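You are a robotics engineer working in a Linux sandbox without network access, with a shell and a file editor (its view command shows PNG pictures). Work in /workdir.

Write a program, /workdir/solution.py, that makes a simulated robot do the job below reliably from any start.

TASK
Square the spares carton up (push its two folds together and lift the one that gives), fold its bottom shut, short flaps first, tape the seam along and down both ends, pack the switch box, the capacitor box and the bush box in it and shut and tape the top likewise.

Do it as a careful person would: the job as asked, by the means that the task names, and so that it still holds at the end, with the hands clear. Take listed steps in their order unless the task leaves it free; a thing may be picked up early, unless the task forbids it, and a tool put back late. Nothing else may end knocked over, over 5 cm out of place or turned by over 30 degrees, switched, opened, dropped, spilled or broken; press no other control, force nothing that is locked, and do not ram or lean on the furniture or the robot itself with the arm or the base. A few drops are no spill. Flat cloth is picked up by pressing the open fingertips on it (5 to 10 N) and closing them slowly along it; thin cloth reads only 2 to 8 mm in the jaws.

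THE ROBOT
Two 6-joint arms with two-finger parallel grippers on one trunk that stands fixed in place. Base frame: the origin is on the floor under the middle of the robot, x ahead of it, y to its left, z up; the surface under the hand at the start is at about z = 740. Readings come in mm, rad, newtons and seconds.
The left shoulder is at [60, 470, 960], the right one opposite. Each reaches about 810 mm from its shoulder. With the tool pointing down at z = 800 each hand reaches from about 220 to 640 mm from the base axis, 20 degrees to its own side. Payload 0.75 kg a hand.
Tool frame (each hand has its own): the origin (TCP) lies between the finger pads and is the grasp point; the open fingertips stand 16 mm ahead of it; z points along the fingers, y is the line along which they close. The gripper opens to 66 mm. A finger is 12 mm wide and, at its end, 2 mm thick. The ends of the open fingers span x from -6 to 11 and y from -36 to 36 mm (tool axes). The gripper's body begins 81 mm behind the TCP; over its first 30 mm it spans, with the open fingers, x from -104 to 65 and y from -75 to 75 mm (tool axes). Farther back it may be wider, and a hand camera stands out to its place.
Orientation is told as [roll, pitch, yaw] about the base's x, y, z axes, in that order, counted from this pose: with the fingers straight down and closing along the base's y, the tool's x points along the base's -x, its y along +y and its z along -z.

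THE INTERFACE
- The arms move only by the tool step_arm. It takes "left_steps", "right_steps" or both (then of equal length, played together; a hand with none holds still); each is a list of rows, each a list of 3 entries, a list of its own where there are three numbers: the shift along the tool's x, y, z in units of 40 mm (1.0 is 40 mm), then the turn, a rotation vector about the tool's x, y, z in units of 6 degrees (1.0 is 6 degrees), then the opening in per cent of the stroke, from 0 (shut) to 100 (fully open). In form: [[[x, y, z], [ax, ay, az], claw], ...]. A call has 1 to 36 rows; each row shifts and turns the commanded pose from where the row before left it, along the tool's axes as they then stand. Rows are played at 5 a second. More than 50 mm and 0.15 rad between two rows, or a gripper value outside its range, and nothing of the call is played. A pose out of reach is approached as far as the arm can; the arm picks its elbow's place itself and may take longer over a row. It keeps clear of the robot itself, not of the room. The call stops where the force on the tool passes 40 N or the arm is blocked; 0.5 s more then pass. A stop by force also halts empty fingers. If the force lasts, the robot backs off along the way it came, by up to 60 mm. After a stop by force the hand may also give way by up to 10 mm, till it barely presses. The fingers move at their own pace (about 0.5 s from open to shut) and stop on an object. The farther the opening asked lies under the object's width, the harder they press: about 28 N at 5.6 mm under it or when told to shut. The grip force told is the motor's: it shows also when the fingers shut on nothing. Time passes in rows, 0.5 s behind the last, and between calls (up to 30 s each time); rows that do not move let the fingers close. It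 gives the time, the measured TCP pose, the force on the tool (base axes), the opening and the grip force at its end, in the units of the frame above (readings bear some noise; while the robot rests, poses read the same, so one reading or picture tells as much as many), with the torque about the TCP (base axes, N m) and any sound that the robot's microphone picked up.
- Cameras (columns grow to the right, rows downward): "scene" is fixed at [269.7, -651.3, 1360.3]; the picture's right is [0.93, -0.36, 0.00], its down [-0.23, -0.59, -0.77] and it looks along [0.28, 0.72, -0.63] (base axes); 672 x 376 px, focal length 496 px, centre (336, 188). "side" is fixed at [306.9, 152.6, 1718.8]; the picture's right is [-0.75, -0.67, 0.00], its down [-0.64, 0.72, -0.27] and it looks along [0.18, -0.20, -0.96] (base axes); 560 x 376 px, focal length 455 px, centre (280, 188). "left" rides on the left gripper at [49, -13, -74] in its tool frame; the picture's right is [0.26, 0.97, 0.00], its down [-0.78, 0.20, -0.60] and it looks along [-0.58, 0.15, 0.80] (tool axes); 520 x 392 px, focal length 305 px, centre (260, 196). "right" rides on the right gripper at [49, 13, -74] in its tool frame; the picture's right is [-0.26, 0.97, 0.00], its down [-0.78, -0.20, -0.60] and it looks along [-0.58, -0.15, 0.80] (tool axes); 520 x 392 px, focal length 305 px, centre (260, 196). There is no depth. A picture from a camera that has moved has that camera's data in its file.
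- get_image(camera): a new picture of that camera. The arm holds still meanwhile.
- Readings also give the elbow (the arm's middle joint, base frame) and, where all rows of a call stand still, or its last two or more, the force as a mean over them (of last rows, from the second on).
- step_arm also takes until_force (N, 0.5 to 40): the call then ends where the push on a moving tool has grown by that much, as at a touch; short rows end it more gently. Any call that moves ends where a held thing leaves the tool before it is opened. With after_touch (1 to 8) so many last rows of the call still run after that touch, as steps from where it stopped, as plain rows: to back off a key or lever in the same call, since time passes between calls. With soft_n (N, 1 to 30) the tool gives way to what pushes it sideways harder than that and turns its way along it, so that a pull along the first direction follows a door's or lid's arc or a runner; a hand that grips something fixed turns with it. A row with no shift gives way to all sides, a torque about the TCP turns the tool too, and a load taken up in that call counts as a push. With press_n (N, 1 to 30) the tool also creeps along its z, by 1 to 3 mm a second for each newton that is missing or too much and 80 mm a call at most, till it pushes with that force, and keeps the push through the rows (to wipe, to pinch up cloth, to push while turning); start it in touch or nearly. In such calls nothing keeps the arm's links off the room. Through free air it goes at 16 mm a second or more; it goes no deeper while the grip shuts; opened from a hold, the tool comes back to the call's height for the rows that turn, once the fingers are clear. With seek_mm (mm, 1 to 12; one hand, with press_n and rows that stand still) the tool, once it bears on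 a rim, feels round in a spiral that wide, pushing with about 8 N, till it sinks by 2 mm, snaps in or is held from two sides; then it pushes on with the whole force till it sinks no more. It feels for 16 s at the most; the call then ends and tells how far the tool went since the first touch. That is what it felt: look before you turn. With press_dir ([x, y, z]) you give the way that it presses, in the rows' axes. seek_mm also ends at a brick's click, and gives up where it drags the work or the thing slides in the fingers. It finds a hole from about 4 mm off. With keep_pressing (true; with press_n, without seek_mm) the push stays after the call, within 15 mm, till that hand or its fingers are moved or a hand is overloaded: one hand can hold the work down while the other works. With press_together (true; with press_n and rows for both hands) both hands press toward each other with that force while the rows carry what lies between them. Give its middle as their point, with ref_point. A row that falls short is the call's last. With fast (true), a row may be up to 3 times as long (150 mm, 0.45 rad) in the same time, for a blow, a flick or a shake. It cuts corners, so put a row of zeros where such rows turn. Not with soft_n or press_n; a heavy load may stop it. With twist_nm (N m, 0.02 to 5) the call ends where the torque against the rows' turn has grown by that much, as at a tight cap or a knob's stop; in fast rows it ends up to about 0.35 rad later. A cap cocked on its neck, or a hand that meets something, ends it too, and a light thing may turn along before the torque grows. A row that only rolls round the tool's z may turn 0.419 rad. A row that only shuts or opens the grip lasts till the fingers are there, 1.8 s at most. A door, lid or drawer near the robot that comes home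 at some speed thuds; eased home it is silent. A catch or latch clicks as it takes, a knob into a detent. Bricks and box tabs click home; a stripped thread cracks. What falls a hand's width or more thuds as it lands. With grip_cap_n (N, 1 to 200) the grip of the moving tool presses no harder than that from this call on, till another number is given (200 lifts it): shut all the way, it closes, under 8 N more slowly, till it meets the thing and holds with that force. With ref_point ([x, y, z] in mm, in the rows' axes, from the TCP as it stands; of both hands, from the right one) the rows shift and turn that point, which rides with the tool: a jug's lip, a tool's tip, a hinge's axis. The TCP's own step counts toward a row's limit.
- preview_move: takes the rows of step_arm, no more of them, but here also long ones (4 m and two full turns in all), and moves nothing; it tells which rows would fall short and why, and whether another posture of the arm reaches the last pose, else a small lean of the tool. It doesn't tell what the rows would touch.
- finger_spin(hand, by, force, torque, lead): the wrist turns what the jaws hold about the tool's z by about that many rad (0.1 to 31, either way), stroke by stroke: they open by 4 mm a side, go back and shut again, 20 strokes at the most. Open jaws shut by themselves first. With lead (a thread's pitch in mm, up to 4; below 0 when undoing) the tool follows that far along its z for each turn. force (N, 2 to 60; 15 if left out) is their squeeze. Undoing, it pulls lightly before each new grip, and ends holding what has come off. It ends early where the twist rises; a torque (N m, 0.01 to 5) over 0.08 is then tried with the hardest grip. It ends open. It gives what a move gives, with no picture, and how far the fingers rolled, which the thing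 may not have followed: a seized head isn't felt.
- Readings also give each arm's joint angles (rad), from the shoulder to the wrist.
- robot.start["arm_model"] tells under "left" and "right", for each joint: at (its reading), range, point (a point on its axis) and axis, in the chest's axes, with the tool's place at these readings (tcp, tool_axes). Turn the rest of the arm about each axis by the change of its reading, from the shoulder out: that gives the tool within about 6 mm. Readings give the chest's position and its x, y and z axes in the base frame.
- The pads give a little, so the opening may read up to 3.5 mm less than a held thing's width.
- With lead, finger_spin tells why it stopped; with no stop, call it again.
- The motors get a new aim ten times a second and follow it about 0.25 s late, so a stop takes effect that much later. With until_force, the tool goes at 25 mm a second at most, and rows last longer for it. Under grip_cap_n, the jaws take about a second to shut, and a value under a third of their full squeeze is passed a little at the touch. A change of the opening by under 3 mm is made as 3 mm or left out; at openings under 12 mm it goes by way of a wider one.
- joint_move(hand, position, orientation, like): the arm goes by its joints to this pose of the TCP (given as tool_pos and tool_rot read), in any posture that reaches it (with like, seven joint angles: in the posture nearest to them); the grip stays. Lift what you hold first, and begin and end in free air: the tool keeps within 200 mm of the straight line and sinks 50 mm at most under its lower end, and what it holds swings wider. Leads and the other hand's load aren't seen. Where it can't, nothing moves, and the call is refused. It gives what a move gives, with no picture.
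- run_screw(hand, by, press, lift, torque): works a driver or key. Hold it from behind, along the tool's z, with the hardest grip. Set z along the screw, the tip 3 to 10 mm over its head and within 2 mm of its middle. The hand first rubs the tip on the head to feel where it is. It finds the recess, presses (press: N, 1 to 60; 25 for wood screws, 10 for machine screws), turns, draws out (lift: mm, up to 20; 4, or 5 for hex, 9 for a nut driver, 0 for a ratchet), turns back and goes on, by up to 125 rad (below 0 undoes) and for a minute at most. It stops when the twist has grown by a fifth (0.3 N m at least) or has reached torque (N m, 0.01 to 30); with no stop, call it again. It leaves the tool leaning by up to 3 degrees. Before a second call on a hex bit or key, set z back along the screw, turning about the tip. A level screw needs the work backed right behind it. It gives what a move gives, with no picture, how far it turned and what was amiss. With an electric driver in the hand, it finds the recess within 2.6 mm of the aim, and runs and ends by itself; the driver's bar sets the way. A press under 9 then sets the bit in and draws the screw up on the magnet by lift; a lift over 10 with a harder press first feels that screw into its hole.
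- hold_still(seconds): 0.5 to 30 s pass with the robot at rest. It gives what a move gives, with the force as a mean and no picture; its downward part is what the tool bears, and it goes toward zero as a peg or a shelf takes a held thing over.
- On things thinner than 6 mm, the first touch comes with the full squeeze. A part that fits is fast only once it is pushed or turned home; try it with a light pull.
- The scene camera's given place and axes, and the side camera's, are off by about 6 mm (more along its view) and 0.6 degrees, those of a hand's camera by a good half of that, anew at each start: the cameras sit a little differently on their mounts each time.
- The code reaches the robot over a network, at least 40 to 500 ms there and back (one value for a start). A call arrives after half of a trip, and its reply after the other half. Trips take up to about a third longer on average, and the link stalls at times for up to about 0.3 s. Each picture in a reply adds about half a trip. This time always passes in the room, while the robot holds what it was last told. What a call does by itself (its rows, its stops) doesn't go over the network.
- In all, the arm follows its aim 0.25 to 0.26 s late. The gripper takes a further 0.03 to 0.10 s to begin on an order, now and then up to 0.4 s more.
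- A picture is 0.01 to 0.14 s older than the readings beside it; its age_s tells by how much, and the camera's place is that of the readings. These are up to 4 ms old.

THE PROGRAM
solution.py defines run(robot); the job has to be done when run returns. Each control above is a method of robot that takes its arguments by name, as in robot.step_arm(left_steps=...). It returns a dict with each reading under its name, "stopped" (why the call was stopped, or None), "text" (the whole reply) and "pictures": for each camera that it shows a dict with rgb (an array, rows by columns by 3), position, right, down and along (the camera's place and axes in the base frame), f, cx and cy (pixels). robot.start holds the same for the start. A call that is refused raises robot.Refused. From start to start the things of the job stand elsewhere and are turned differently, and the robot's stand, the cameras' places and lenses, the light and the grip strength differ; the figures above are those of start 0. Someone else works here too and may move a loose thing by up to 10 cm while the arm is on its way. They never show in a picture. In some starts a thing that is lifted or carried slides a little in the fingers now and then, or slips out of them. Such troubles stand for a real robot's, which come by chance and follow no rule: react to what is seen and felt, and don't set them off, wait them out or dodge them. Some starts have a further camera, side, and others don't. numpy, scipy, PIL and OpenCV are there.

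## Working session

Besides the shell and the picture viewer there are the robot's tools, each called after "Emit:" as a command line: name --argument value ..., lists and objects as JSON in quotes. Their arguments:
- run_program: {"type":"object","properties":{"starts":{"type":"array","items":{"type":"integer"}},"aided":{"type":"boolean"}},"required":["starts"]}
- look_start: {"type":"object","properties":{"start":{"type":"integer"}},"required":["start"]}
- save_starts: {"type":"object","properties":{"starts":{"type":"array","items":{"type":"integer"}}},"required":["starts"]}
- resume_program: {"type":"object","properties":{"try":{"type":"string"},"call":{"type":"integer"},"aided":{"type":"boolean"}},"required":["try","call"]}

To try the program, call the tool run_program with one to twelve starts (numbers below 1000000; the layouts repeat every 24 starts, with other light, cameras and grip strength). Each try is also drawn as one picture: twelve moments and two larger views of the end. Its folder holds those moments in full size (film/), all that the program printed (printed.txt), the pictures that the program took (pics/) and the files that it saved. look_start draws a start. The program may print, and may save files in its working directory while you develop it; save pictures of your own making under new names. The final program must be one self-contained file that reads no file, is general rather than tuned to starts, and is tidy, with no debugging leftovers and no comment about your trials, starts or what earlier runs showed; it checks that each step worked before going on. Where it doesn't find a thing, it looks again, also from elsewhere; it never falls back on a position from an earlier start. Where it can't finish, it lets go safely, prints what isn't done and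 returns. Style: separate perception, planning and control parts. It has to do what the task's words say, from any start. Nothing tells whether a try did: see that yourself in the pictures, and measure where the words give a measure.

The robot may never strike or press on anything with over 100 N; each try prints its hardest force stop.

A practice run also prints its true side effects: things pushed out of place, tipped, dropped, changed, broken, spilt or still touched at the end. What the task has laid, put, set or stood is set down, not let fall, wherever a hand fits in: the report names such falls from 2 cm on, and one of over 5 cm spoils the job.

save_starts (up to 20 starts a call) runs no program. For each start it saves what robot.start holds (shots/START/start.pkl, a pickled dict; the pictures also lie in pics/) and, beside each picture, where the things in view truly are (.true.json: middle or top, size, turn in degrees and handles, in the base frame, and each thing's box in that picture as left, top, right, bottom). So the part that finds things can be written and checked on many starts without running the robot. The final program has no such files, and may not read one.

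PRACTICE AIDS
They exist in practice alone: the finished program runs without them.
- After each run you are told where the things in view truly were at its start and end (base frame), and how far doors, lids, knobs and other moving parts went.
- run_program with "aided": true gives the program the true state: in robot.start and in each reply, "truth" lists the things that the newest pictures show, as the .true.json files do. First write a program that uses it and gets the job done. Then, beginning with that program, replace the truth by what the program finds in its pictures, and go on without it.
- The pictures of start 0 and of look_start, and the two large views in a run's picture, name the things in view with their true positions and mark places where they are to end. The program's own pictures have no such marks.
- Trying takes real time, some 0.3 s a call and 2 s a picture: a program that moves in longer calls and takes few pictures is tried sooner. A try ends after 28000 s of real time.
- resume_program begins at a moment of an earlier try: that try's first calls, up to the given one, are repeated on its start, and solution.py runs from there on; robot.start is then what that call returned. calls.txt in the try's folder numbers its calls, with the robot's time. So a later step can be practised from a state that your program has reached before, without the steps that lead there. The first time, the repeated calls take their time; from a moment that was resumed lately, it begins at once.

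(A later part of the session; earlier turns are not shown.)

Emit:
run_program --starts '[114,110,122,112,116,100,108,111]'

```text
start 114: the program ran to its end; ended at 964 s after 423 calls; force stops 0; side effects: none; picture: runs/084_start114/film.png
truly, at the start (base frame, mm): switch box middle [529.0, 293.0, 762.0], turned -101.0 degrees; spares carton inside top [399.0, 36.0, 818.0], turned -112.0 degrees; capacitor box middle [364.0, 336.0, 761.0], turned -108.0 degrees; bush box middle [447.0, 315.0, 759.0], turned -105.0 degrees; spares tray middle [447.0, 315.0, 746.0], turned -105.0 degrees; spares carton back bottom flap middle [302.0, -87.0, 751.0], turned to 0.0 degrees (shut 90.0, open 0.0); spares carton front bottom flap middle [357.0, 52.0, 742.0], turned to 0.0 degrees (shut 90.0, open 0.0); spares carton left bottom flap middle [374.0, 84.0, 748.0], turned to 0.0 degrees (shut 90.0, open 0.0); spares carton back wall middle [383.0, -119.0, 751.0], turned to 178.0 degrees (shut 90.0, open 0.0); spares carton left wall middle [451.0, 53.0, 748.0], turned to 2.0 degrees (shut 90.0, open 0.0); spares carton back top flap middle [463.0, -150.0, 751.0], turned to 0.0 degrees (shut 90.0, open 0.0); spares carton front top flap middle [518.0, -11.0, 742.0], turned to 0.0 degrees (shut 90.0, open 0.0); spares carton right top flap middle [447.0, -182.0, 744.0], turned to -0.0 degrees (shut 90.0, open 0.0); spares carton left top flap middle [527.0, 23.0, 748.0], turned to 0.0 degrees (shut 90.0, open 0.0)
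truly, at the end (base frame, mm): spares carton middle [438.0, -46.0, 790.0], turned -34.0 degrees; red tape gun middle [431.0, -398.0, 769.0], turned 2.0 degrees; spares carton left top flap middle [334.0, -68.0, 834.0], turned to 90.0 degrees (shut 90.0, open 0.0); spares carton left wall middle [303.0, -46.0, 790.0], turned to 89.9 degrees (shut 90.0, open 0.0); spares carton right top flap middle [456.0, -151.0, 834.0], turned to 90.0 degrees (shut 90.0, open 0.0); spares carton right wall middle [488.0, -172.0, 790.0], turned to 89.9 degrees (shut 90.0, open 0.0); spares carton back top flap middle [374.0, -141.0, 838.0], turned to 90.1 degrees (shut 90.0, open 0.0); spares carton back wall middle [352.0, -173.0, 790.0], turned to 90.1 degrees (shut 90.0, open 0.0); spares carton front top flap middle [417.0, -77.0, 838.0], turned to 90.3 degrees (shut 90.0, open 0.0); leaflet middle [706.0, -72.0, 873.0], turned -98.0 degrees
truly, parts that move: spares carton back bottom flap turns from 90 (shut) to 0 (open) degrees: 0 at the start, 0 to 90.3 on the way, 90 at the end; spares carton front bottom flap turns from 90 (shut) to 0 (open) degrees: 0 at the start, 0 to 90.3 on the way, 90 at the end; spares carton left bottom flap turns from 90 (shut) to 0 (open) degrees: 0 at the start, 0 to 135 on the way, 89.7 at the end; spares carton back wall turns from 90 (shut) to 0 (open) degrees: 178 at the start, 45 to 178 on the way, 90.1 at the end; spares carton left wall turns from 90 (shut) to 0 (open) degrees: 2 at the start, 2 to 135 on the way, 89.9 at the end; spares carton back top flap turns from 90 (shut) to 0 (open) degrees: 0 at the start, -97.3 to 90.3 on the way, 90.1 at the end; spares carton front top flap turns from 90 (shut) to 0 (open) degrees: 0 at the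 start, -93.9 to 90.3 on the way, 90.3 at the end; spares carton right top flap turns from 90 (shut) to 0 (open) degrees: -0 at the start, -95.9 to 135.1 on the way, 90 at the end
draw the flat carton near
open the carton
square the carton
stand the carton up
fold the short flaps
fold the long flaps
turn the carton for taping
tape the seam
turn the carton to face the robot
lay the carton over
stand the carton up
spread the long flaps
spread the short flaps
pack the switch box
pack the capacitor box
pack the bush box
fold the short flaps
fold the long flaps
turn the carton for taping
tape the seam
done

start 110: the program ran to its end; ended at 919 s after 425 calls; force stops 0; side effects: none; picture: runs/084_start110/film.png
truly, at the start (base frame, mm): switch box middle [542.0, 263.0, 762.0], turned -109.0 degrees; spares carton inside top [382.0, 24.0, 818.0], turned -104.0 degrees; capacitor box middle [385.0, 328.0, 761.0], turned -116.0 degrees; bush box middle [463.0, 295.0, 759.0], turned -113.0 degrees; spares carton back bottom flap middle [303.0, -111.0, 751.0], turned to 0.0 degrees (shut 90.0, open 0.0); spares carton back wall middle [387.0, -132.0, 751.0], turned to 178.0 degrees (shut 90.0, open 0.0); spares carton front bottom flap middle [339.0, 35.0, 742.0], turned to 0.0 degrees (shut 90.0, open 0.0); spares carton right bottom flap middle [298.0, -146.0, 744.0], turned to -0.0 degrees (shut 90.0, open 0.0); spares carton right wall middle [378.0, -166.0, 744.0], turned to 2.0 degrees (shut 90.0, open 0.0); spares carton left bottom flap middle [352.0, 68.0, 748.0], turned to 0.0 degrees (shut 90.0, open 0.0); spares carton left wall middle [432.0, 48.0, 748.0], turned to 2.0 degrees (shut 90.0, open 0.0); spares carton back top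 flap middle [470.0, -153.0, 751.0], turned to 0.0 degrees (shut 90.0, open 0.0); spares carton right top flap middle [458.0, -186.0, 744.0], turned to -0.0 degrees (shut 90.0, open 0.0); spares carton front top flap middle [507.0, -7.0, 742.0], turned to 0.0 degrees (shut 90.0, open 0.0); spares carton left top flap middle [512.0, 28.0, 748.0], turned to 0.0 degrees (shut 90.0, open 0.0); spares tray middle [463.0, 295.0, 746.0], turned -113.0 degrees
truly, at the end (base frame, mm): spares carton middle [423.0, -45.0, 790.0], turned -34.0 degrees; spares carton right top flap middle [441.0, -150.0, 834.0], turned to 90.0 degrees (shut 90.0, open 0.0); spares carton right wall middle [473.0, -171.0, 790.0], turned to 89.9 degrees (shut 90.0, open 0.0); spares carton back top flap middle [358.0, -140.0, 838.0], turned to 89.9 degrees (shut 90.0, open 0.0); spares carton left top flap middle [319.0, -67.0, 834.0], turned to 90.0 degrees (shut 90.0, open 0.0); spares carton left wall middle [288.0, -45.0, 790.0], turned to 89.9 degrees (shut 90.0, open 0.0); red tape gun middle [438.0, -354.0, 769.0], turned 0.0 degrees; spares carton front top flap middle [402.0, -76.0, 838.0], turned to 90.3 degrees (shut 90.0, open 0.0); spares carton back wall middle [337.0, -172.0, 790.0], turned to 90.1 degrees (shut 90.0, open 0.0)
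truly, parts that move: spares carton back bottom flap turns from 90 (shut) to 0 (open) degrees: 0 at the start, 0 to 90.3 on the way, 90 at the end; spares carton back wall turns from 90 (shut) to 0 (open) degrees: 178 at the start, 45 to 178 on the way, 90.1 at the end; spares carton front bottom flap turns from 90 (shut) to 0 (open) degrees: 0 at the start, 0 to 90.3 on the way, 90 at the end; spares carton right bottom flap turns from 90 (shut) to 0 (open) degrees: -0 at the start, -1.3 to 133.4 on the way, 89.7 at the end; spares carton right wall turns from 90 (shut) to 0 (open) degrees: 2 at the start, 2 to 135 on the way, 89.9 at the end; spares carton left bottom flap turns from 90 (shut) to 0 (open) degrees: 0 at the start, -0.4 to 134.2 on the way, 89.7 at the end; spares carton left wall turns from 90 (shut) to 0 (open) degrees: 2 at the start, 2 to 135 on the way, 89.9 at the end; spares carton back top flap turns from 90 (shut) to 0 (open) degrees: 0 at the start, -94.5 to 90.3 on the way, 89.9 at the end
draw the flat carton near
open the carton
square the carton
stand the carton up
fold the short flaps
fold the long flaps
turn the carton for taping
tape the seam
turn the carton to face the robot
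lay the carton over
stand the carton up
spread the long flaps
spread the short flaps
pack the switch box
pack the capacitor box
pack the bush box
fold the short flaps
fold the long flaps
turn the carton for taping
tape the seam
done

start 122: the program ran to its end; ended at 921 s after 426 calls; force stops 0; side effects: none; picture: runs/084_start122/film.png
truly, at the start (base frame, mm): spares carton middle [448.0, 25.0, 742.0], turned -98.0 degrees; switch box middle [522.0, 293.0, 762.0], turned -72.0 degrees; spares carton inside top [407.0, 31.0, 818.0], turned -98.0 degrees; capacitor box middle [357.0, 250.0, 761.0], turned -79.0 degrees; bush box middle [439.0, 272.0, 759.0], turned -75.0 degrees; spares tray middle [439.0, 272.0, 746.0], turned -75.0 degrees; spares carton back bottom flap middle [341.0, -111.0, 751.0], turned to 0.0 degrees (shut 90.0, open 0.0); spares carton front bottom flap middle [363.0, 38.0, 742.0], turned to 0.0 degrees (shut 90.0, open 0.0); spares carton left bottom flap middle [372.0, 72.0, 748.0], turned to 0.0 degrees (shut 90.0, open 0.0); spares carton back wall middle [427.0, -123.0, 751.0], turned to 178.0 degrees (shut 90.0, open 0.0); spares carton left wall middle [454.0, 60.0, 748.0], turned to 2.0 degrees (shut 90.0, open 0.0); spares carton left top flap middle [535.0, 48.0, 748.0], turned to 0.0 degrees (shut 90.0, open 0.0); spares carton back top flap middle [512.0, -136.0, 751.0], turned to 0.0 degrees (shut 90.0, open 0.0); spares carton front top flap middle [534.0, 12.0, 742.0], turned to 0.0 degrees (shut 90.0, open 0.0)
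truly, at the end (base frame, mm): spares carton middle [429.0, -49.0, 790.0], turned -35.0 degrees; red tape gun middle [432.0, -346.0, 769.0], turned -3.0 degrees; spares carton left top flap middle [324.0, -69.0, 834.0], turned to 90.0 degrees (shut 90.0, open 0.0); spares carton left wall middle [293.0, -48.0, 790.0], turned to 90.0 degrees (shut 90.0, open 0.0); spares carton right top flap middle [445.0, -154.0, 834.0], turned to 90.0 degrees (shut 90.0, open 0.0); spares carton right wall middle [476.0, -176.0, 790.0], turned to 90.0 degrees (shut 90.0, open 0.0); spares carton back top flap middle [362.0, -143.0, 838.0], turned to 90.1 degrees (shut 90.0, open 0.0); spares carton back wall middle [341.0, -175.0, 790.0], turned to 90.0 degrees (shut 90.0, open 0.0); spares carton front top flap middle [407.0, -80.0, 838.0], turned to 90.3 degrees (shut 90.0, open 0.0)
truly, parts that move: spares carton back bottom flap turns from 90 (shut) to 0 (open) degrees: 0 at the start, 0 to 90.3 on the way, 90 at the end; spares carton front bottom flap turns from 90 (shut) to 0 (open) degrees: 0 at the start, 0 to 90.3 on the way, 90 at the end; spares carton left bottom flap turns from 90 (shut) to 0 (open) degrees: 0 at the start, -0.7 to 134.3 on the way, 89.7 at the end; spares carton back wall turns from 90 (shut) to 0 (open) degrees: 178 at the start, 45 to 178 on the way, 90 at the end; spares carton left wall turns from 90 (shut) to 0 (open) degrees: 2 at the start, 2 to 135 on the way, 90 at the end; spares carton left top flap turns from 90 (shut) to 0 (open) degrees: 0 at the start, -96.4 to 133.4 on the way, 90 at the end; spares carton back top flap turns from 90 (shut) to 0 (open) degrees: 0 at the start, -93.7 to 90.3 on the way, 90.1 at the end; spares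 carton front top flap turns from 90 (shut) to 0 (open) degrees: 0 at the start, -93.6 to 90.3 on the way, 90.3 at the end
draw the flat carton near
open the carton
square the carton
stand the carton up
fold the short flaps
fold the long flaps
turn the carton for taping
tape the seam
turn the carton to face the robot
lay the carton over
stand the carton up
spread the long flaps
spread the short flaps
pack the switch box
pack the capacitor box
pack the bush box
fold the short flaps
fold the long flaps
turn the carton for taping
tape the seam
done

start 112: the program ran to its end; ended at 958 s after 442 calls; force stops 0; side effects: none; picture: runs/084_start112/film.png
truly, at the start (base frame, mm): spares carton middle [495.0, 0.0, 742.0], turned -96.0 degrees; switch box middle [520.0, 256.0, 762.0], turned -84.0 degrees; spares carton inside top [454.0, 5.0, 818.0], turned -96.0 degrees; capacitor box middle [350.0, 247.0, 761.0], turned -91.0 degrees; bush box middle [435.0, 252.0, 759.0], turned -87.0 degrees; spares tray middle [435.0, 252.0, 746.0], turned -87.0 degrees; spares carton back bottom flap middle [393.0, -139.0, 751.0], turned to 0.0 degrees (shut 90.0, open 0.0); spares carton front bottom flap middle [410.0, 10.0, 742.0], turned to 0.0 degrees (shut 90.0, open 0.0); spares carton back wall middle [479.0, -149.0, 751.0], turned to 178.0 degrees (shut 90.0, open 0.0); spares carton left bottom flap middle [417.0, 44.0, 748.0], turned to 0.0 degrees (shut 90.0, open 0.0); spares carton left wall middle [499.0, 35.0, 748.0], turned to 2.0 degrees (shut 90.0, open 0.0); spares carton back top flap middle [565.0, -158.0, 751.0], turned to 0.0 degrees (shut 90.0, open 0.0); spares carton front top flap middle [581.0, -9.0, 742.0], turned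 to 0.0 degrees (shut 90.0, open 0.0); spares carton left top flap middle [581.0, 26.0, 748.0], turned to 0.0 degrees (shut 90.0, open 0.0); red tape gun middle [469.0, -337.0, 769.0], turned -2.0 degrees
truly, at the end (base frame, mm): spares carton middle [437.0, -45.0, 790.0], turned -35.0 degrees; red tape gun middle [456.0, -335.0, 771.0], turned -1.0 degrees; spares carton left top flap middle [333.0, -66.0, 834.0], turned to 90.0 degrees (shut 90.0, open 0.0); spares carton left wall middle [302.0, -44.0, 790.0], turned to 89.9 degrees (shut 90.0, open 0.0); spares carton right top flap middle [454.0, -150.0, 834.0], turned to 90.0 degrees (shut 90.0, open 0.0); spares carton right wall middle [485.0, -172.0, 790.0], turned to 89.9 degrees (shut 90.0, open 0.0); spares carton back top flap middle [371.0, -140.0, 838.0], turned to 90.1 degrees (shut 90.0, open 0.0); spares carton back wall middle [349.0, -171.0, 790.0], turned to 90.1 degrees (shut 90.0, open 0.0); spares carton front top flap middle [415.0, -77.0, 838.0], turned to 90.3 degrees (shut 90.0, open 0.0); blue work shorts middle [818.0, -487.0, 744.0], its own corners (two of the hem, then the upper outer ends) [[582.0, -311.0, 742.0], [578.0, -321.0, 748.0], [1058.0, -429.0, 751.0], [1059.0, -425.0, 744.0]], the middle of its top edge [1061.0, -624.0, 742.0], 52% lying open; spares tray middle [435.0, 252.0, 746.0], turned -87.0 degrees
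truly, parts that move: spares carton back bottom flap turns from 90 (shut) to 0 (open) degrees: 0 at the start, -1.5 to 90.3 on the way, 90 at the end; spares carton front bottom flap turns from 90 (shut) to 0 (open) degrees: 0 at the start, -1.5 to 90.3 on the way, 90 at the end; spares carton back wall turns from 90 (shut) to 0 (open) degrees: 178 at the start, 45 to 178 on the way, 90.1 at the end; spares carton left bottom flap turns from 90 (shut) to 0 (open) degrees: 0 at the start, 0 to 134.7 on the way, 89.7 at the end; spares carton left wall turns from 90 (shut) to 0 (open) degrees: 2 at the start, 2 to 135 on the way, 89.9 at the end; spares carton back top flap turns from 90 (shut) to 0 (open) degrees: 0 at the start, -96 to 90.3 on the way, 90.1 at the end; spares carton front top flap turns from 90 (shut) to 0 (open) degrees: 0 at the start, -91.9 to 90.3 on the way, 90.3 at the end; spares carton left top flap turns from 90 (shut) to 0 (open) degrees: 0 at the start, -97.6 to 133.3 on the way, 90 at the end
draw the flat carton near
open the carton
square the carton
stand the carton up
fold the short flaps
fold the long flaps
turn the carton for taping
free the tape gun from the cloth
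tape the seam
turn the carton to face the robot
lay the carton over
stand the carton up
spread the long flaps
spread the short flaps
pack the switch box
pack the capacitor box
pack the bush box
fold the short flaps
fold the long flaps
turn the carton for taping
tape the seam
done

start 116: the program ran to its end; ended at 911 s after 442 calls; force stops 0; side effects: none; picture: runs/084_start116/film.png
truly, at the start (base frame, mm): spares carton middle [422.0, 35.0, 742.0], turned -67.0 degrees; switch box middle [520.0, 290.0, 762.0], turned -84.0 degrees; spares carton inside top [384.0, 19.0, 818.0], turned -67.0 degrees; capacitor box middle [350.0, 283.0, 761.0], turned -91.0 degrees; bush box middle [435.0, 286.0, 759.0], turned -87.0 degrees; spares tray middle [435.0, 286.0, 746.0], turned -87.0 degrees; spares carton left bottom flap middle [333.0, 35.0, 748.0], turned to 0.0 degrees (shut 90.0, open 0.0); spares carton front bottom flap middle [343.0, 2.0, 742.0], turned to 0.0 degrees (shut 90.0, open 0.0); spares carton back bottom flap middle [402.0, -136.0, 751.0], turned to 0.0 degrees (shut 90.0, open 0.0); spares carton left wall middle [408.0, 68.0, 748.0], turned to 2.0 degrees (shut 90.0, open 0.0); spares carton back wall middle [481.0, -102.0, 751.0], turned to 178.0 degrees (shut 90.0, open 0.0); spares carton left top flap middle [484.0, 100.0, 748.0], turned to 0.0 degrees (shut 90.0, open 0.0); spares carton front top flap middle [502.0, 69.0, 742.0], turned to 0.0 degrees (shut 90.0, open 0.0); spares carton back top flap middle [560.0, -69.0, 751.0], turned to 0.0 degrees (shut 90.0, open 0.0); spares carton right top flap middle [571.0, -102.0, 744.0], turned to -0.0 degrees (shut 90.0, open 0.0); red tape gun middle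 [460.0, -306.0, 769.0], turned 14.0 degrees
truly, at the end (base frame, mm): spares carton middle [429.0, -50.0, 790.0], turned -35.0 degrees; spares carton right top flap middle [446.0, -155.0, 834.0], turned to 90.0 degrees (shut 90.0, open 0.0); spares carton right wall middle [477.0, -177.0, 790.0], turned to 90.0 degrees (shut 90.0, open 0.0); red tape gun middle [453.0, -308.0, 769.0], turned 12.0 degrees; spares carton back top flap middle [363.0, -145.0, 838.0], turned to 90.1 degrees (shut 90.0, open 0.0); spares carton left top flap middle [325.0, -71.0, 834.0], turned to 90.0 degrees (shut 90.0, open 0.0); spares carton left wall middle [294.0, -49.0, 790.0], turned to 90.0 degrees (shut 90.0, open 0.0); spares carton front top flap middle [408.0, -82.0, 838.0], turned to 90.3 degrees (shut 90.0, open 0.0); spares carton back wall middle [342.0, -176.0, 790.0], turned to 90.0 degrees (shut 90.0, open 0.0)
truly, parts that move: spares carton left bottom flap turns from 90 (shut) to 0 (open) degrees: 0 at the start, -0.2 to 134.4 on the way, 89.7 at the end; spares carton front bottom flap turns from 90 (shut) to 0 (open) degrees: 0 at the start, 0 to 90.3 on the way, 90 at the end; spares carton back bottom flap turns from 90 (shut) to 0 (open) degrees: 0 at the start, 0 to 90.3 on the way, 90 at the end; spares carton left wall turns from 90 (shut) to 0 (open) degrees: 2 at the start, 2 to 135 on the way, 90 at the end; spares carton back wall turns from 90 (shut) to 0 (open) degrees: 178 at the start, 45 to 178 on the way, 90 at the end; spares carton left top flap turns from 90 (shut) to 0 (open) degrees: 0 at the start, -99.3 to 133.3 on the way, 90 at the end; spares carton front top flap turns from 90 (shut) to 0 (open) degrees: 0 at the start, -95.9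 to 90.3 on the way, 90.3 at the end; spares carton back top flap turns from 90 (shut) to 0 (open) degrees: 0 at the start, -96 to 90.3 on the way, 90.1 at the end
draw the flat carton near
open the carton
square the carton
stand the carton up
fold the short flaps
fold the long flaps
turn the carton for taping
tape the seam
turn the carton to face the robot
lay the carton over
stand the carton up
spread the long flaps
spread the short flaps
pack the switch box
  cut short: the switch box is not in the carton
pack the switch box
  cut short: the switch box is in the carton already
pack the capacitor box
pack the bush box
fold the short flaps
fold the long flaps
turn the carton for taping
tape the seam
done

start 100: the program ran to its end; ended at 296 s after 203 calls; force stops 3, the hardest at 50 N; side effects: none; picture: runs/084_start100/film.png
truly, at the start (base frame, mm): spares carton middle [439.0, 21.0, 742.0], turned -72.0 degrees; switch box middle [514.0, 303.0, 762.0], turned -65.0 degrees; spares carton inside top [399.0, 8.0, 818.0], turned -72.0 degrees; capacitor box middle [357.0, 240.0, 761.0], turned -72.0 degrees; bush box middle [435.0, 272.0, 759.0], turned -68.0 degrees; spares tray middle [435.0, 272.0, 746.0], turned -68.0 degrees; spares carton left bottom flap middle [350.0, 29.0, 748.0], turned to 0.0 degrees (shut 90.0, open 0.0); spares carton front bottom flap middle [357.0, -5.0, 742.0], turned to 0.0 degrees (shut 90.0, open 0.0); spares carton left wall middle [429.0, 54.0, 748.0], turned to 2.0 degrees (shut 90.0, open 0.0); spares carton back bottom flap middle [403.0, -148.0, 751.0], turned to 0.0 degrees (shut 90.0, open 0.0); spares carton left top flap middle [507.0, 80.0, 748.0], turned to 0.0 degrees (shut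 90.0, open 0.0); spares carton right bottom flap middle [418.0, -180.0, 744.0], turned to -0.0 degrees (shut 90.0, open 0.0); spares carton back wall middle [485.0, -122.0, 751.0], turned to 178.0 degrees (shut 90.0, open 0.0); spares carton front top flap middle [522.0, 47.0, 742.0], turned to 0.0 degrees (shut 90.0, open 0.0); spares carton right wall middle [496.0, -155.0, 744.0], turned to 2.0 degrees (shut 90.0, open 0.0); spares carton back top flap middle [568.0, -95.0, 751.0], turned to 0.0 degrees (shut 90.0, open 0.0)
truly, at the end (base frame, mm): spares carton middle [457.0, -54.0, 742.0], turned -87.0 degrees; switch box middle [514.0, 303.0, 762.0], turned -65.0 degrees; spares carton inside top [414.0, -56.0, 818.0], turned -87.0 degrees; capacitor box middle [357.0, 240.0, 761.0], turned -72.0 degrees; bush box middle [435.0, 272.0, 759.0], turned -68.0 degrees; spares carton back bottom flap middle [377.0, -198.0, 798.0], turned to 0.0 degrees (shut 90.0, open 0.0); spares carton left bottom flap middle [372.0, -17.0, 772.0], turned to -1.0 degrees (shut 90.0, open 0.0); spares carton back wall middle [464.0, -194.0, 798.0], turned to 159.6 degrees (shut 90.0, open 0.0); spares carton right wall middle [466.0, -234.0, 768.0], turned to 20.4 degrees (shut 90.0, open 0.0); spares carton left wall middle [454.0, -13.0, 772.0], turned to 20.4 degrees (shut 90.0, open 0.0); red tape gun middle [470.0, -365.0, 771.0], turned 1.0 degrees; spares carton front bottom flap middle [370.0, -58.0, 743.0], turned to 1.2 degrees (shut 90.0, open 0.0); spares carton back top flap middle [550.0, -190.0, 798.0], turned to 0.0 degrees (shut 90.0, open 0.0); spares carton right top flap middle [548.0, -230.0, 768.0], turned to -0.0 degrees (shut 90.0, open 0.0); spares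 tray middle [435.0, 272.0, 746.0], turned -68.0 degrees; spares carton left top flap middle [537.0, -9.0, 772.0], turned to 0.0 degrees (shut 90.0, open 0.0)
truly, parts that move: spares carton left bottom flap turns from 90 (shut) to 0 (open) degrees: 0 at the start, -1 to 0 on the way, -1 at the end; spares carton front bottom flap turns from 90 (shut) to 0 (open) degrees: 0 at the start, 0 to 1.2 on the way, 1.2 at the end; spares carton left wall turns from 90 (shut) to 0 (open) degrees: 2 at the start, 2 to 85.4 on the way, 20.4 at the end; spares carton back bottom flap turns from 90 (shut) to 0 (open) degrees: 0 at the start, 0 to 0 on the way, 0 at the end; spares carton left top flap turns from 90 (shut) to 0 (open) degrees: 0 at the start, 0 to 0 on the way, 0 at the end; spares carton right bottom flap turns from 90 (shut) to 0 (open) degrees: -0 at the start, -0 to -0 on the way, 0 at the end; spares carton back wall turns from 90 (shut) to 0 (open) degrees: 178 at the start, 94.6 to 178 on the way, 159.6 at the end; spares carton front top flap turns from 90 (shut) to 0 (open) degrees: 0 at the start, 0 to 0.3 on the way, 0.2 at the end
draw the flat carton near
open the carton
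draw the flat carton near
  cut short: stopped in row 3 (right hand): the force on the tool passed its limit at 50 N (the readings are from after the stop); the commanded pose is now the measured one
draw the flat carton near
  cut short: the carton was moved
draw the flat carton near
open the carton
draw the flat carton near
  cut short: stopped in row 4 (right hand): the force on the tool passed its limit at 44 N (the readings are from after the stop); the commanded pose is now the measured one
draw the flat carton near
  cut short: the carton was moved
draw the flat carton near
open the carton
draw the flat carton near
  cut short: stopped in row 4 (right hand): the force on the tool passed its limit at 47 N (the readings are from after the stop); the commanded pose is now the measured one
stopped: could not draw the flat carton near. Not done: squaring the carton; shutting and taping the bottom; packing the switch box; packing the capacitor box; packing the bush box; shutting and taping the top

start 108: the program ran to its end; ended at 906 s after 429 calls; force stops 0; side effects: none; picture: runs/084_start108/film.png
truly, at the start (base frame, mm): spares carton middle [442.0, 28.0, 742.0], turned -115.0 degrees; switch box middle [522.0, 275.0, 762.0], turned -83.0 degrees; spares carton inside top [403.0, 45.0, 818.0], turned -115.0 degrees; capacitor box middle [353.0, 266.0, 761.0], turned -90.0 degrees; bush box middle [437.0, 271.0, 759.0], turned -87.0 degrees; spares carton back bottom flap middle [301.0, -73.0, 751.0], turned to 0.0 degrees (shut 90.0, open 0.0); spares carton right bottom flap middle [290.0, -106.0, 744.0], turned to -0.0 degrees (shut 90.0, open 0.0); spares tray middle [437.0, 271.0, 746.0], turned -87.0 degrees; spares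 carton back wall middle [379.0, -108.0, 751.0], turned to 178.0 degrees (shut 90.0, open 0.0); spares carton right wall middle [365.0, -141.0, 744.0], turned to 2.0 degrees (shut 90.0, open 0.0); spares carton front bottom flap middle [363.0, 64.0, 742.0], turned to 0.0 degrees (shut 90.0, open 0.0); spares carton left bottom flap middle [381.0, 94.0, 748.0], turned to 0.0 degrees (shut 90.0, open 0.0); spares carton back top flap middle [458.0, -144.0, 751.0], turned to 0.0 degrees (shut 90.0, open 0.0); spares carton right top flap middle [440.0, -175.0, 744.0], turned to -0.0 degrees (shut 90.0, open 0.0); spares carton left wall middle [456.0, 60.0, 748.0], turned to 2.0 degrees (shut 90.0, open 0.0); spares carton front top flap middle [520.0, -8.0, 742.0], turned to 0.0 degrees (shut 90.0, open 0.0)
truly, at the end (base frame, mm): spares carton middle [434.0, -53.0, 790.0], turned -35.0 degrees; spares carton right top flap middle [450.0, -158.0, 834.0], turned to 90.0 degrees (shut 90.0, open 0.0); spares carton right wall middle [481.0, -180.0, 790.0], turned to 89.9 degrees (shut 90.0, open 0.0); spares carton back top flap middle [368.0, -147.0, 838.0], turned to 90.1 degrees (shut 90.0, open 0.0); spares carton left top flap middle [329.0, -74.0, 834.0], turned to 90.0 degrees (shut 90.0, open 0.0); spares carton left wall middle [298.0, -52.0, 790.0], turned to 89.9 degrees (shut 90.0, open 0.0); red tape gun middle [424.0, -342.0, 769.0], turned 3.0 degrees; spares carton front top flap middle [412.0, -84.0, 838.0], turned to 90.3 degrees (shut 90.0, open 0.0); spares carton back wall middle [346.0, -179.0, 790.0], turned to 90.1 degrees (shut 90.0, open 0.0); leaflet middle [769.0, -50.0, 873.0], turned -75.0 degrees
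truly, parts that move: spares carton back bottom flap turns from 90 (shut) to 0 (open) degrees: 0 at the start, 0 to 90.3 on the way, 90 at the end; spares carton right bottom flap turns from 90 (shut) to 0 (open) degrees: -0 at the start, -1.6 to 133.4 on the way, 89.7 at the end; spares carton back wall turns from 90 (shut) to 0 (open) degrees: 178 at the start, 45 to 178 on the way, 90.1 at the end; spares carton right wall turns from 90 (shut) to 0 (open) degrees: 2 at the start, 2 to 135 on the way, 89.9 at the end; spares carton front bottom flap turns from 90 (shut) to 0 (open) degrees: 0 at the start, 0 to 90.3 on the way, 90 at the end; spares carton left bottom flap turns from 90 (shut) to 0 (open) degrees: 0 at the start, -0.3 to 134.7 on the way, 89.7 at the end; spares carton back top flap turns from 90 (shut) to 0 (open) degrees: 0 at the start, -94.1 to 90.3 on the way, 90.1 at the end; spares carton right top flap turns from 90 (shut) to 0 (open) degrees: -0 at the start, -97.6 to 134.5 on the way, 90 at the end
draw the flat carton near
open the carton
square the carton
stand the carton up
fold the short flaps
fold the long flaps
turn the carton for taping
tape the seam
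turn the carton to face the robot
lay the carton over
stand the carton up
spread the long flaps
spread the short flaps
pack the switch box
pack the capacitor box
pack the bush box
fold the short flaps
fold the long flaps
turn the carton for taping
tape the seam
done

start 111: the program ran to its end; ended at 987 s after 424 calls; force stops 0; side effects: none; picture: runs/084_start111/film.png
truly, at the start (base frame, mm): spares carton middle [413.0, 21.0, 742.0], turned -98.0 degrees; switch box middle [585.0, 260.0, 762.0], turned -97.0 degrees; spares carton inside top [371.0, 26.0, 818.0], turned -98.0 degrees; capacitor box middle [418.0, 289.0, 761.0], turned -103.0 degrees; bush box middle [501.0, 274.0, 759.0], turned -100.0 degrees; spares tray middle [501.0, 274.0, 746.0], turned -100.0 degrees; spares carton left bottom flap middle [336.0, 67.0, 748.0], turned to 0.0 degrees (shut 90.0, open 0.0); spares carton left wall middle [418.0, 55.0, 748.0], turned to 2.0 degrees (shut 90.0, open 0.0); spares carton back bottom flap middle [306.0, -116.0, 751.0], turned to 0.0 degrees (shut 90.0, open 0.0); spares carton front bottom flap middle [327.0, 33.0, 742.0], turned to 0.0 degrees (shut 90.0, open 0.0); spares carton back wall middle [391.0, -128.0, 751.0], turned to 178.0 degrees (shut 90.0, open 0.0); spares carton left top flap middle [499.0, 44.0, 748.0], turned to 0.0 degrees (shut 90.0, open 0.0); spares carton front top flap middle [498.0, 8.0, 742.0], turned to 0.0 degrees (shut 90.0, open 0.0); spares carton back top flap middle [477.0, -140.0, 751.0], turned to 0.0 degrees (shut 90.0, open 0.0)
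truly, at the end (base frame, mm): spares carton middle [430.0, -40.0, 790.0], turned -33.0 degrees; red tape gun middle [428.0, -354.0, 769.0], turned -6.0 degrees; spares carton left top flap middle [326.0, -64.0, 834.0], turned to 90.0 degrees (shut 90.0, open 0.0); spares carton left wall middle [294.0, -43.0, 790.0], turned to 90.0 degrees (shut 90.0, open 0.0); spares carton right top flap middle [449.0, -145.0, 834.0], turned to 90.0 degrees (shut 90.0, open 0.0); spares carton right wall middle [480.0, -166.0, 790.0], turned to 90.0 degrees (shut 90.0, open 0.0); spares carton back top flap middle [366.0, -137.0, 838.0], turned to 90.1 degrees (shut 90.0, open 0.0); spares carton back wall middle [345.0, -168.0, 790.0], turned to 90.0 degrees (shut 90.0, open 0.0); spares carton front top flap middle [409.0, -72.0, 838.0], turned to 90.3 degrees (shut 90.0, open 0.0); leaflet middle [724.0, -62.0, 873.0], turned -90.0 degrees
truly, parts that move: spares carton left bottom flap turns from 90 (shut) to 0 (open) degrees: 0 at the start, -0.1 to 134.4 on the way, 89.7 at the end; spares carton left wall turns from 90 (shut) to 0 (open) degrees: 2 at the start, 2 to 135 on the way, 90 at the end; spares carton back bottom flap turns from 90 (shut) to 0 (open) degrees: 0 at the start, 0 to 90.3 on the way, 90 at the end; spares carton front bottom flap turns from 90 (shut) to 0 (open) degrees: 0 at the start, 0 to 90.3 on the way, 90 at the end; spares carton back wall turns from 90 (shut) to 0 (open) degrees: 178 at the start, 45 to 178 on the way, 90 at the end; spares carton left top flap turns from 90 (shut) to 0 (open) degrees: 0 at the start, -98.6 to 133.3 on the way, 90 at the end; spares carton front top flap turns from 90 (shut) to 0 (open) degrees: 0 at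 the start, -98.2 to 90.3 on the way, 90.3 at the end; spares carton back top flap turns from 90 (shut) to 0 (open) degrees: 0 at the start, -96.7 to 90.3 on the way, 90.1 at the end
draw the flat carton near
open the carton
square the carton
stand the carton up
fold the short flaps
fold the long flaps
turn the carton for taping
tape the seam
turn the carton to face the robot
lay the carton over
stand the carton up
spread the long flaps
spread the short flaps
pack the switch box
pack the capacitor box
pack the bush box
fold the short flaps
fold the long flaps
turn the carton for taping
tape the seam
done
```

View /workdir/runs/084_start100/film.png

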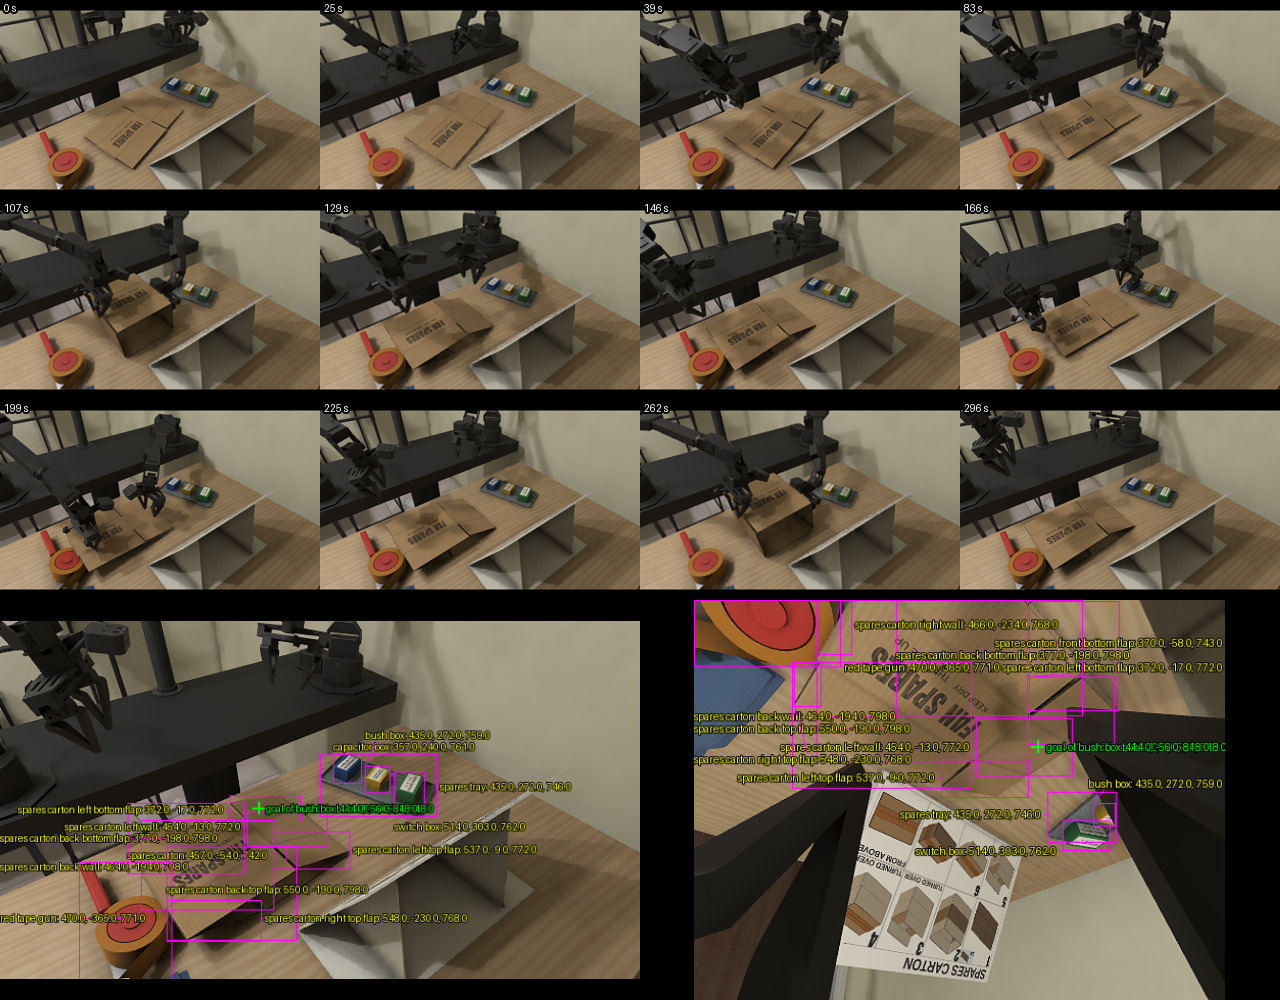

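```bash
cd /workdir; ls runs/084_start100 runs/084_start100/pics | head -120 | tr '\n' ' '; echo; cut -c1-260 runs/084_start100/calls.txt | sed -n 25,75p
```

```text
runs/084_start100: calls.txt film film.png pics printed.txt solution.py  runs/084_start100/pics: 000_left.json 000_left.png 000_right.json 000_right.png 000_scene.json 000_scene.png 000_side.json 000_side.png 002_left.json 002_left.png 003_right.json 003_right.png 006_left.json 006_left.png 007_right.json 007_right.png 010_left.json 010_left.png 011_right.json 011_right.png 014_left.json 014_left.png 015_right.json 015_right.png 018_left.json 018_left.png 019_right.json 019_right.png 022_left.json 022_left.png 023_right.json 023_right.png 025_left.json 025_left.png 026_right.json 026_right.png 029_scene.json 029_scene.png 030_side.json 030_side.png 031_left.json 031_left.png 032_right.json 032_right.png 034_scene.json 034_scene.png 035_side.json 035_side.png 036_left.json 036_left.png 037_right.json 037_right.png 041_scene.json 041_scene.png 042_side.json 042_side.png 043_left.json 043_left.png 044_right.json 044_right.png 051_scene.json 051_scene.png 052_side.json 052_side.png 053_left.json 053_left.png 054_right.json 054_right.png 056_scene.json 056_scene.png 057_side.json 057_side.png 058_left.json 058_left.png 059_right.json 059_right.png 073_scene.json 073_scene.png 074_side.json 074_side.png 075_left.json 075_left.png 076_right.json 076_right.png 079_scene.json 079_scene.png 080_side.json 080_side.png 081_left.json 081_left.png 082_right.json 082_right.png 089_scene.json 089_scene.png 090_side.json 090_side.png 091_left.json 091_left.png 092_right.json 092_right.png 095_scene.json 095_scene.png 096_side.json 096_side.png 097_left.json 097_left.png 098_right.json 098_right.png 103_scene.json 103_scene.png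 104_side.json 
25 36.3 s get_image
26 36.4 s get_image
27 38.9 s step_arm
28 39.0 s get_image
29 39.1 s get_image
30 39.3 s get_image
31 39.4 s get_image
32 71.4 s step_arm
33 72.6 s step_arm
34 72.7 s get_image
35 72.8 s get_image
36 72.9 s get_image
37 73.0 s get_image
38 74.9 s step_arm
39 76.7 s step_arm
40 80.2 s step_arm
41 81.4 s step_arm
42 83.2 s step_arm
43 83.3 s get_image
44 83.4 s get_image
45 83.6 s get_image
46 83.7 s get_image
47 86.6 s step_arm
48 86.7 s get_image
49 86.8 s get_image
50 86.9 s get_image
51 87.0 s get_image
52 90.0 s step_arm
53 92.2 s step_arm
54 95.2 s step_arm
55 97.0 s step_arm
56 99.1 s step_arm
57 103.1 s step_arm
58 106.7 s hold_still
59 111.6 s step_arm
60 114.1 s step_arm
61 114.2 s get_image
62 114.3 s get_image
63 114.4 s get_image
64 114.5 s get_image
65 118.1 s step_arm
66 119.5 s step_arm
67 119.6 s get_image
68 119.7 s get_image
69 119.8 s get_image
70 120.0 s get_image
71 121.7 s step_arm
72 122.8 s step_arm
73 124.5 s step_arm
74 128.8 s step_arm
75 131.3 s step_arm
```

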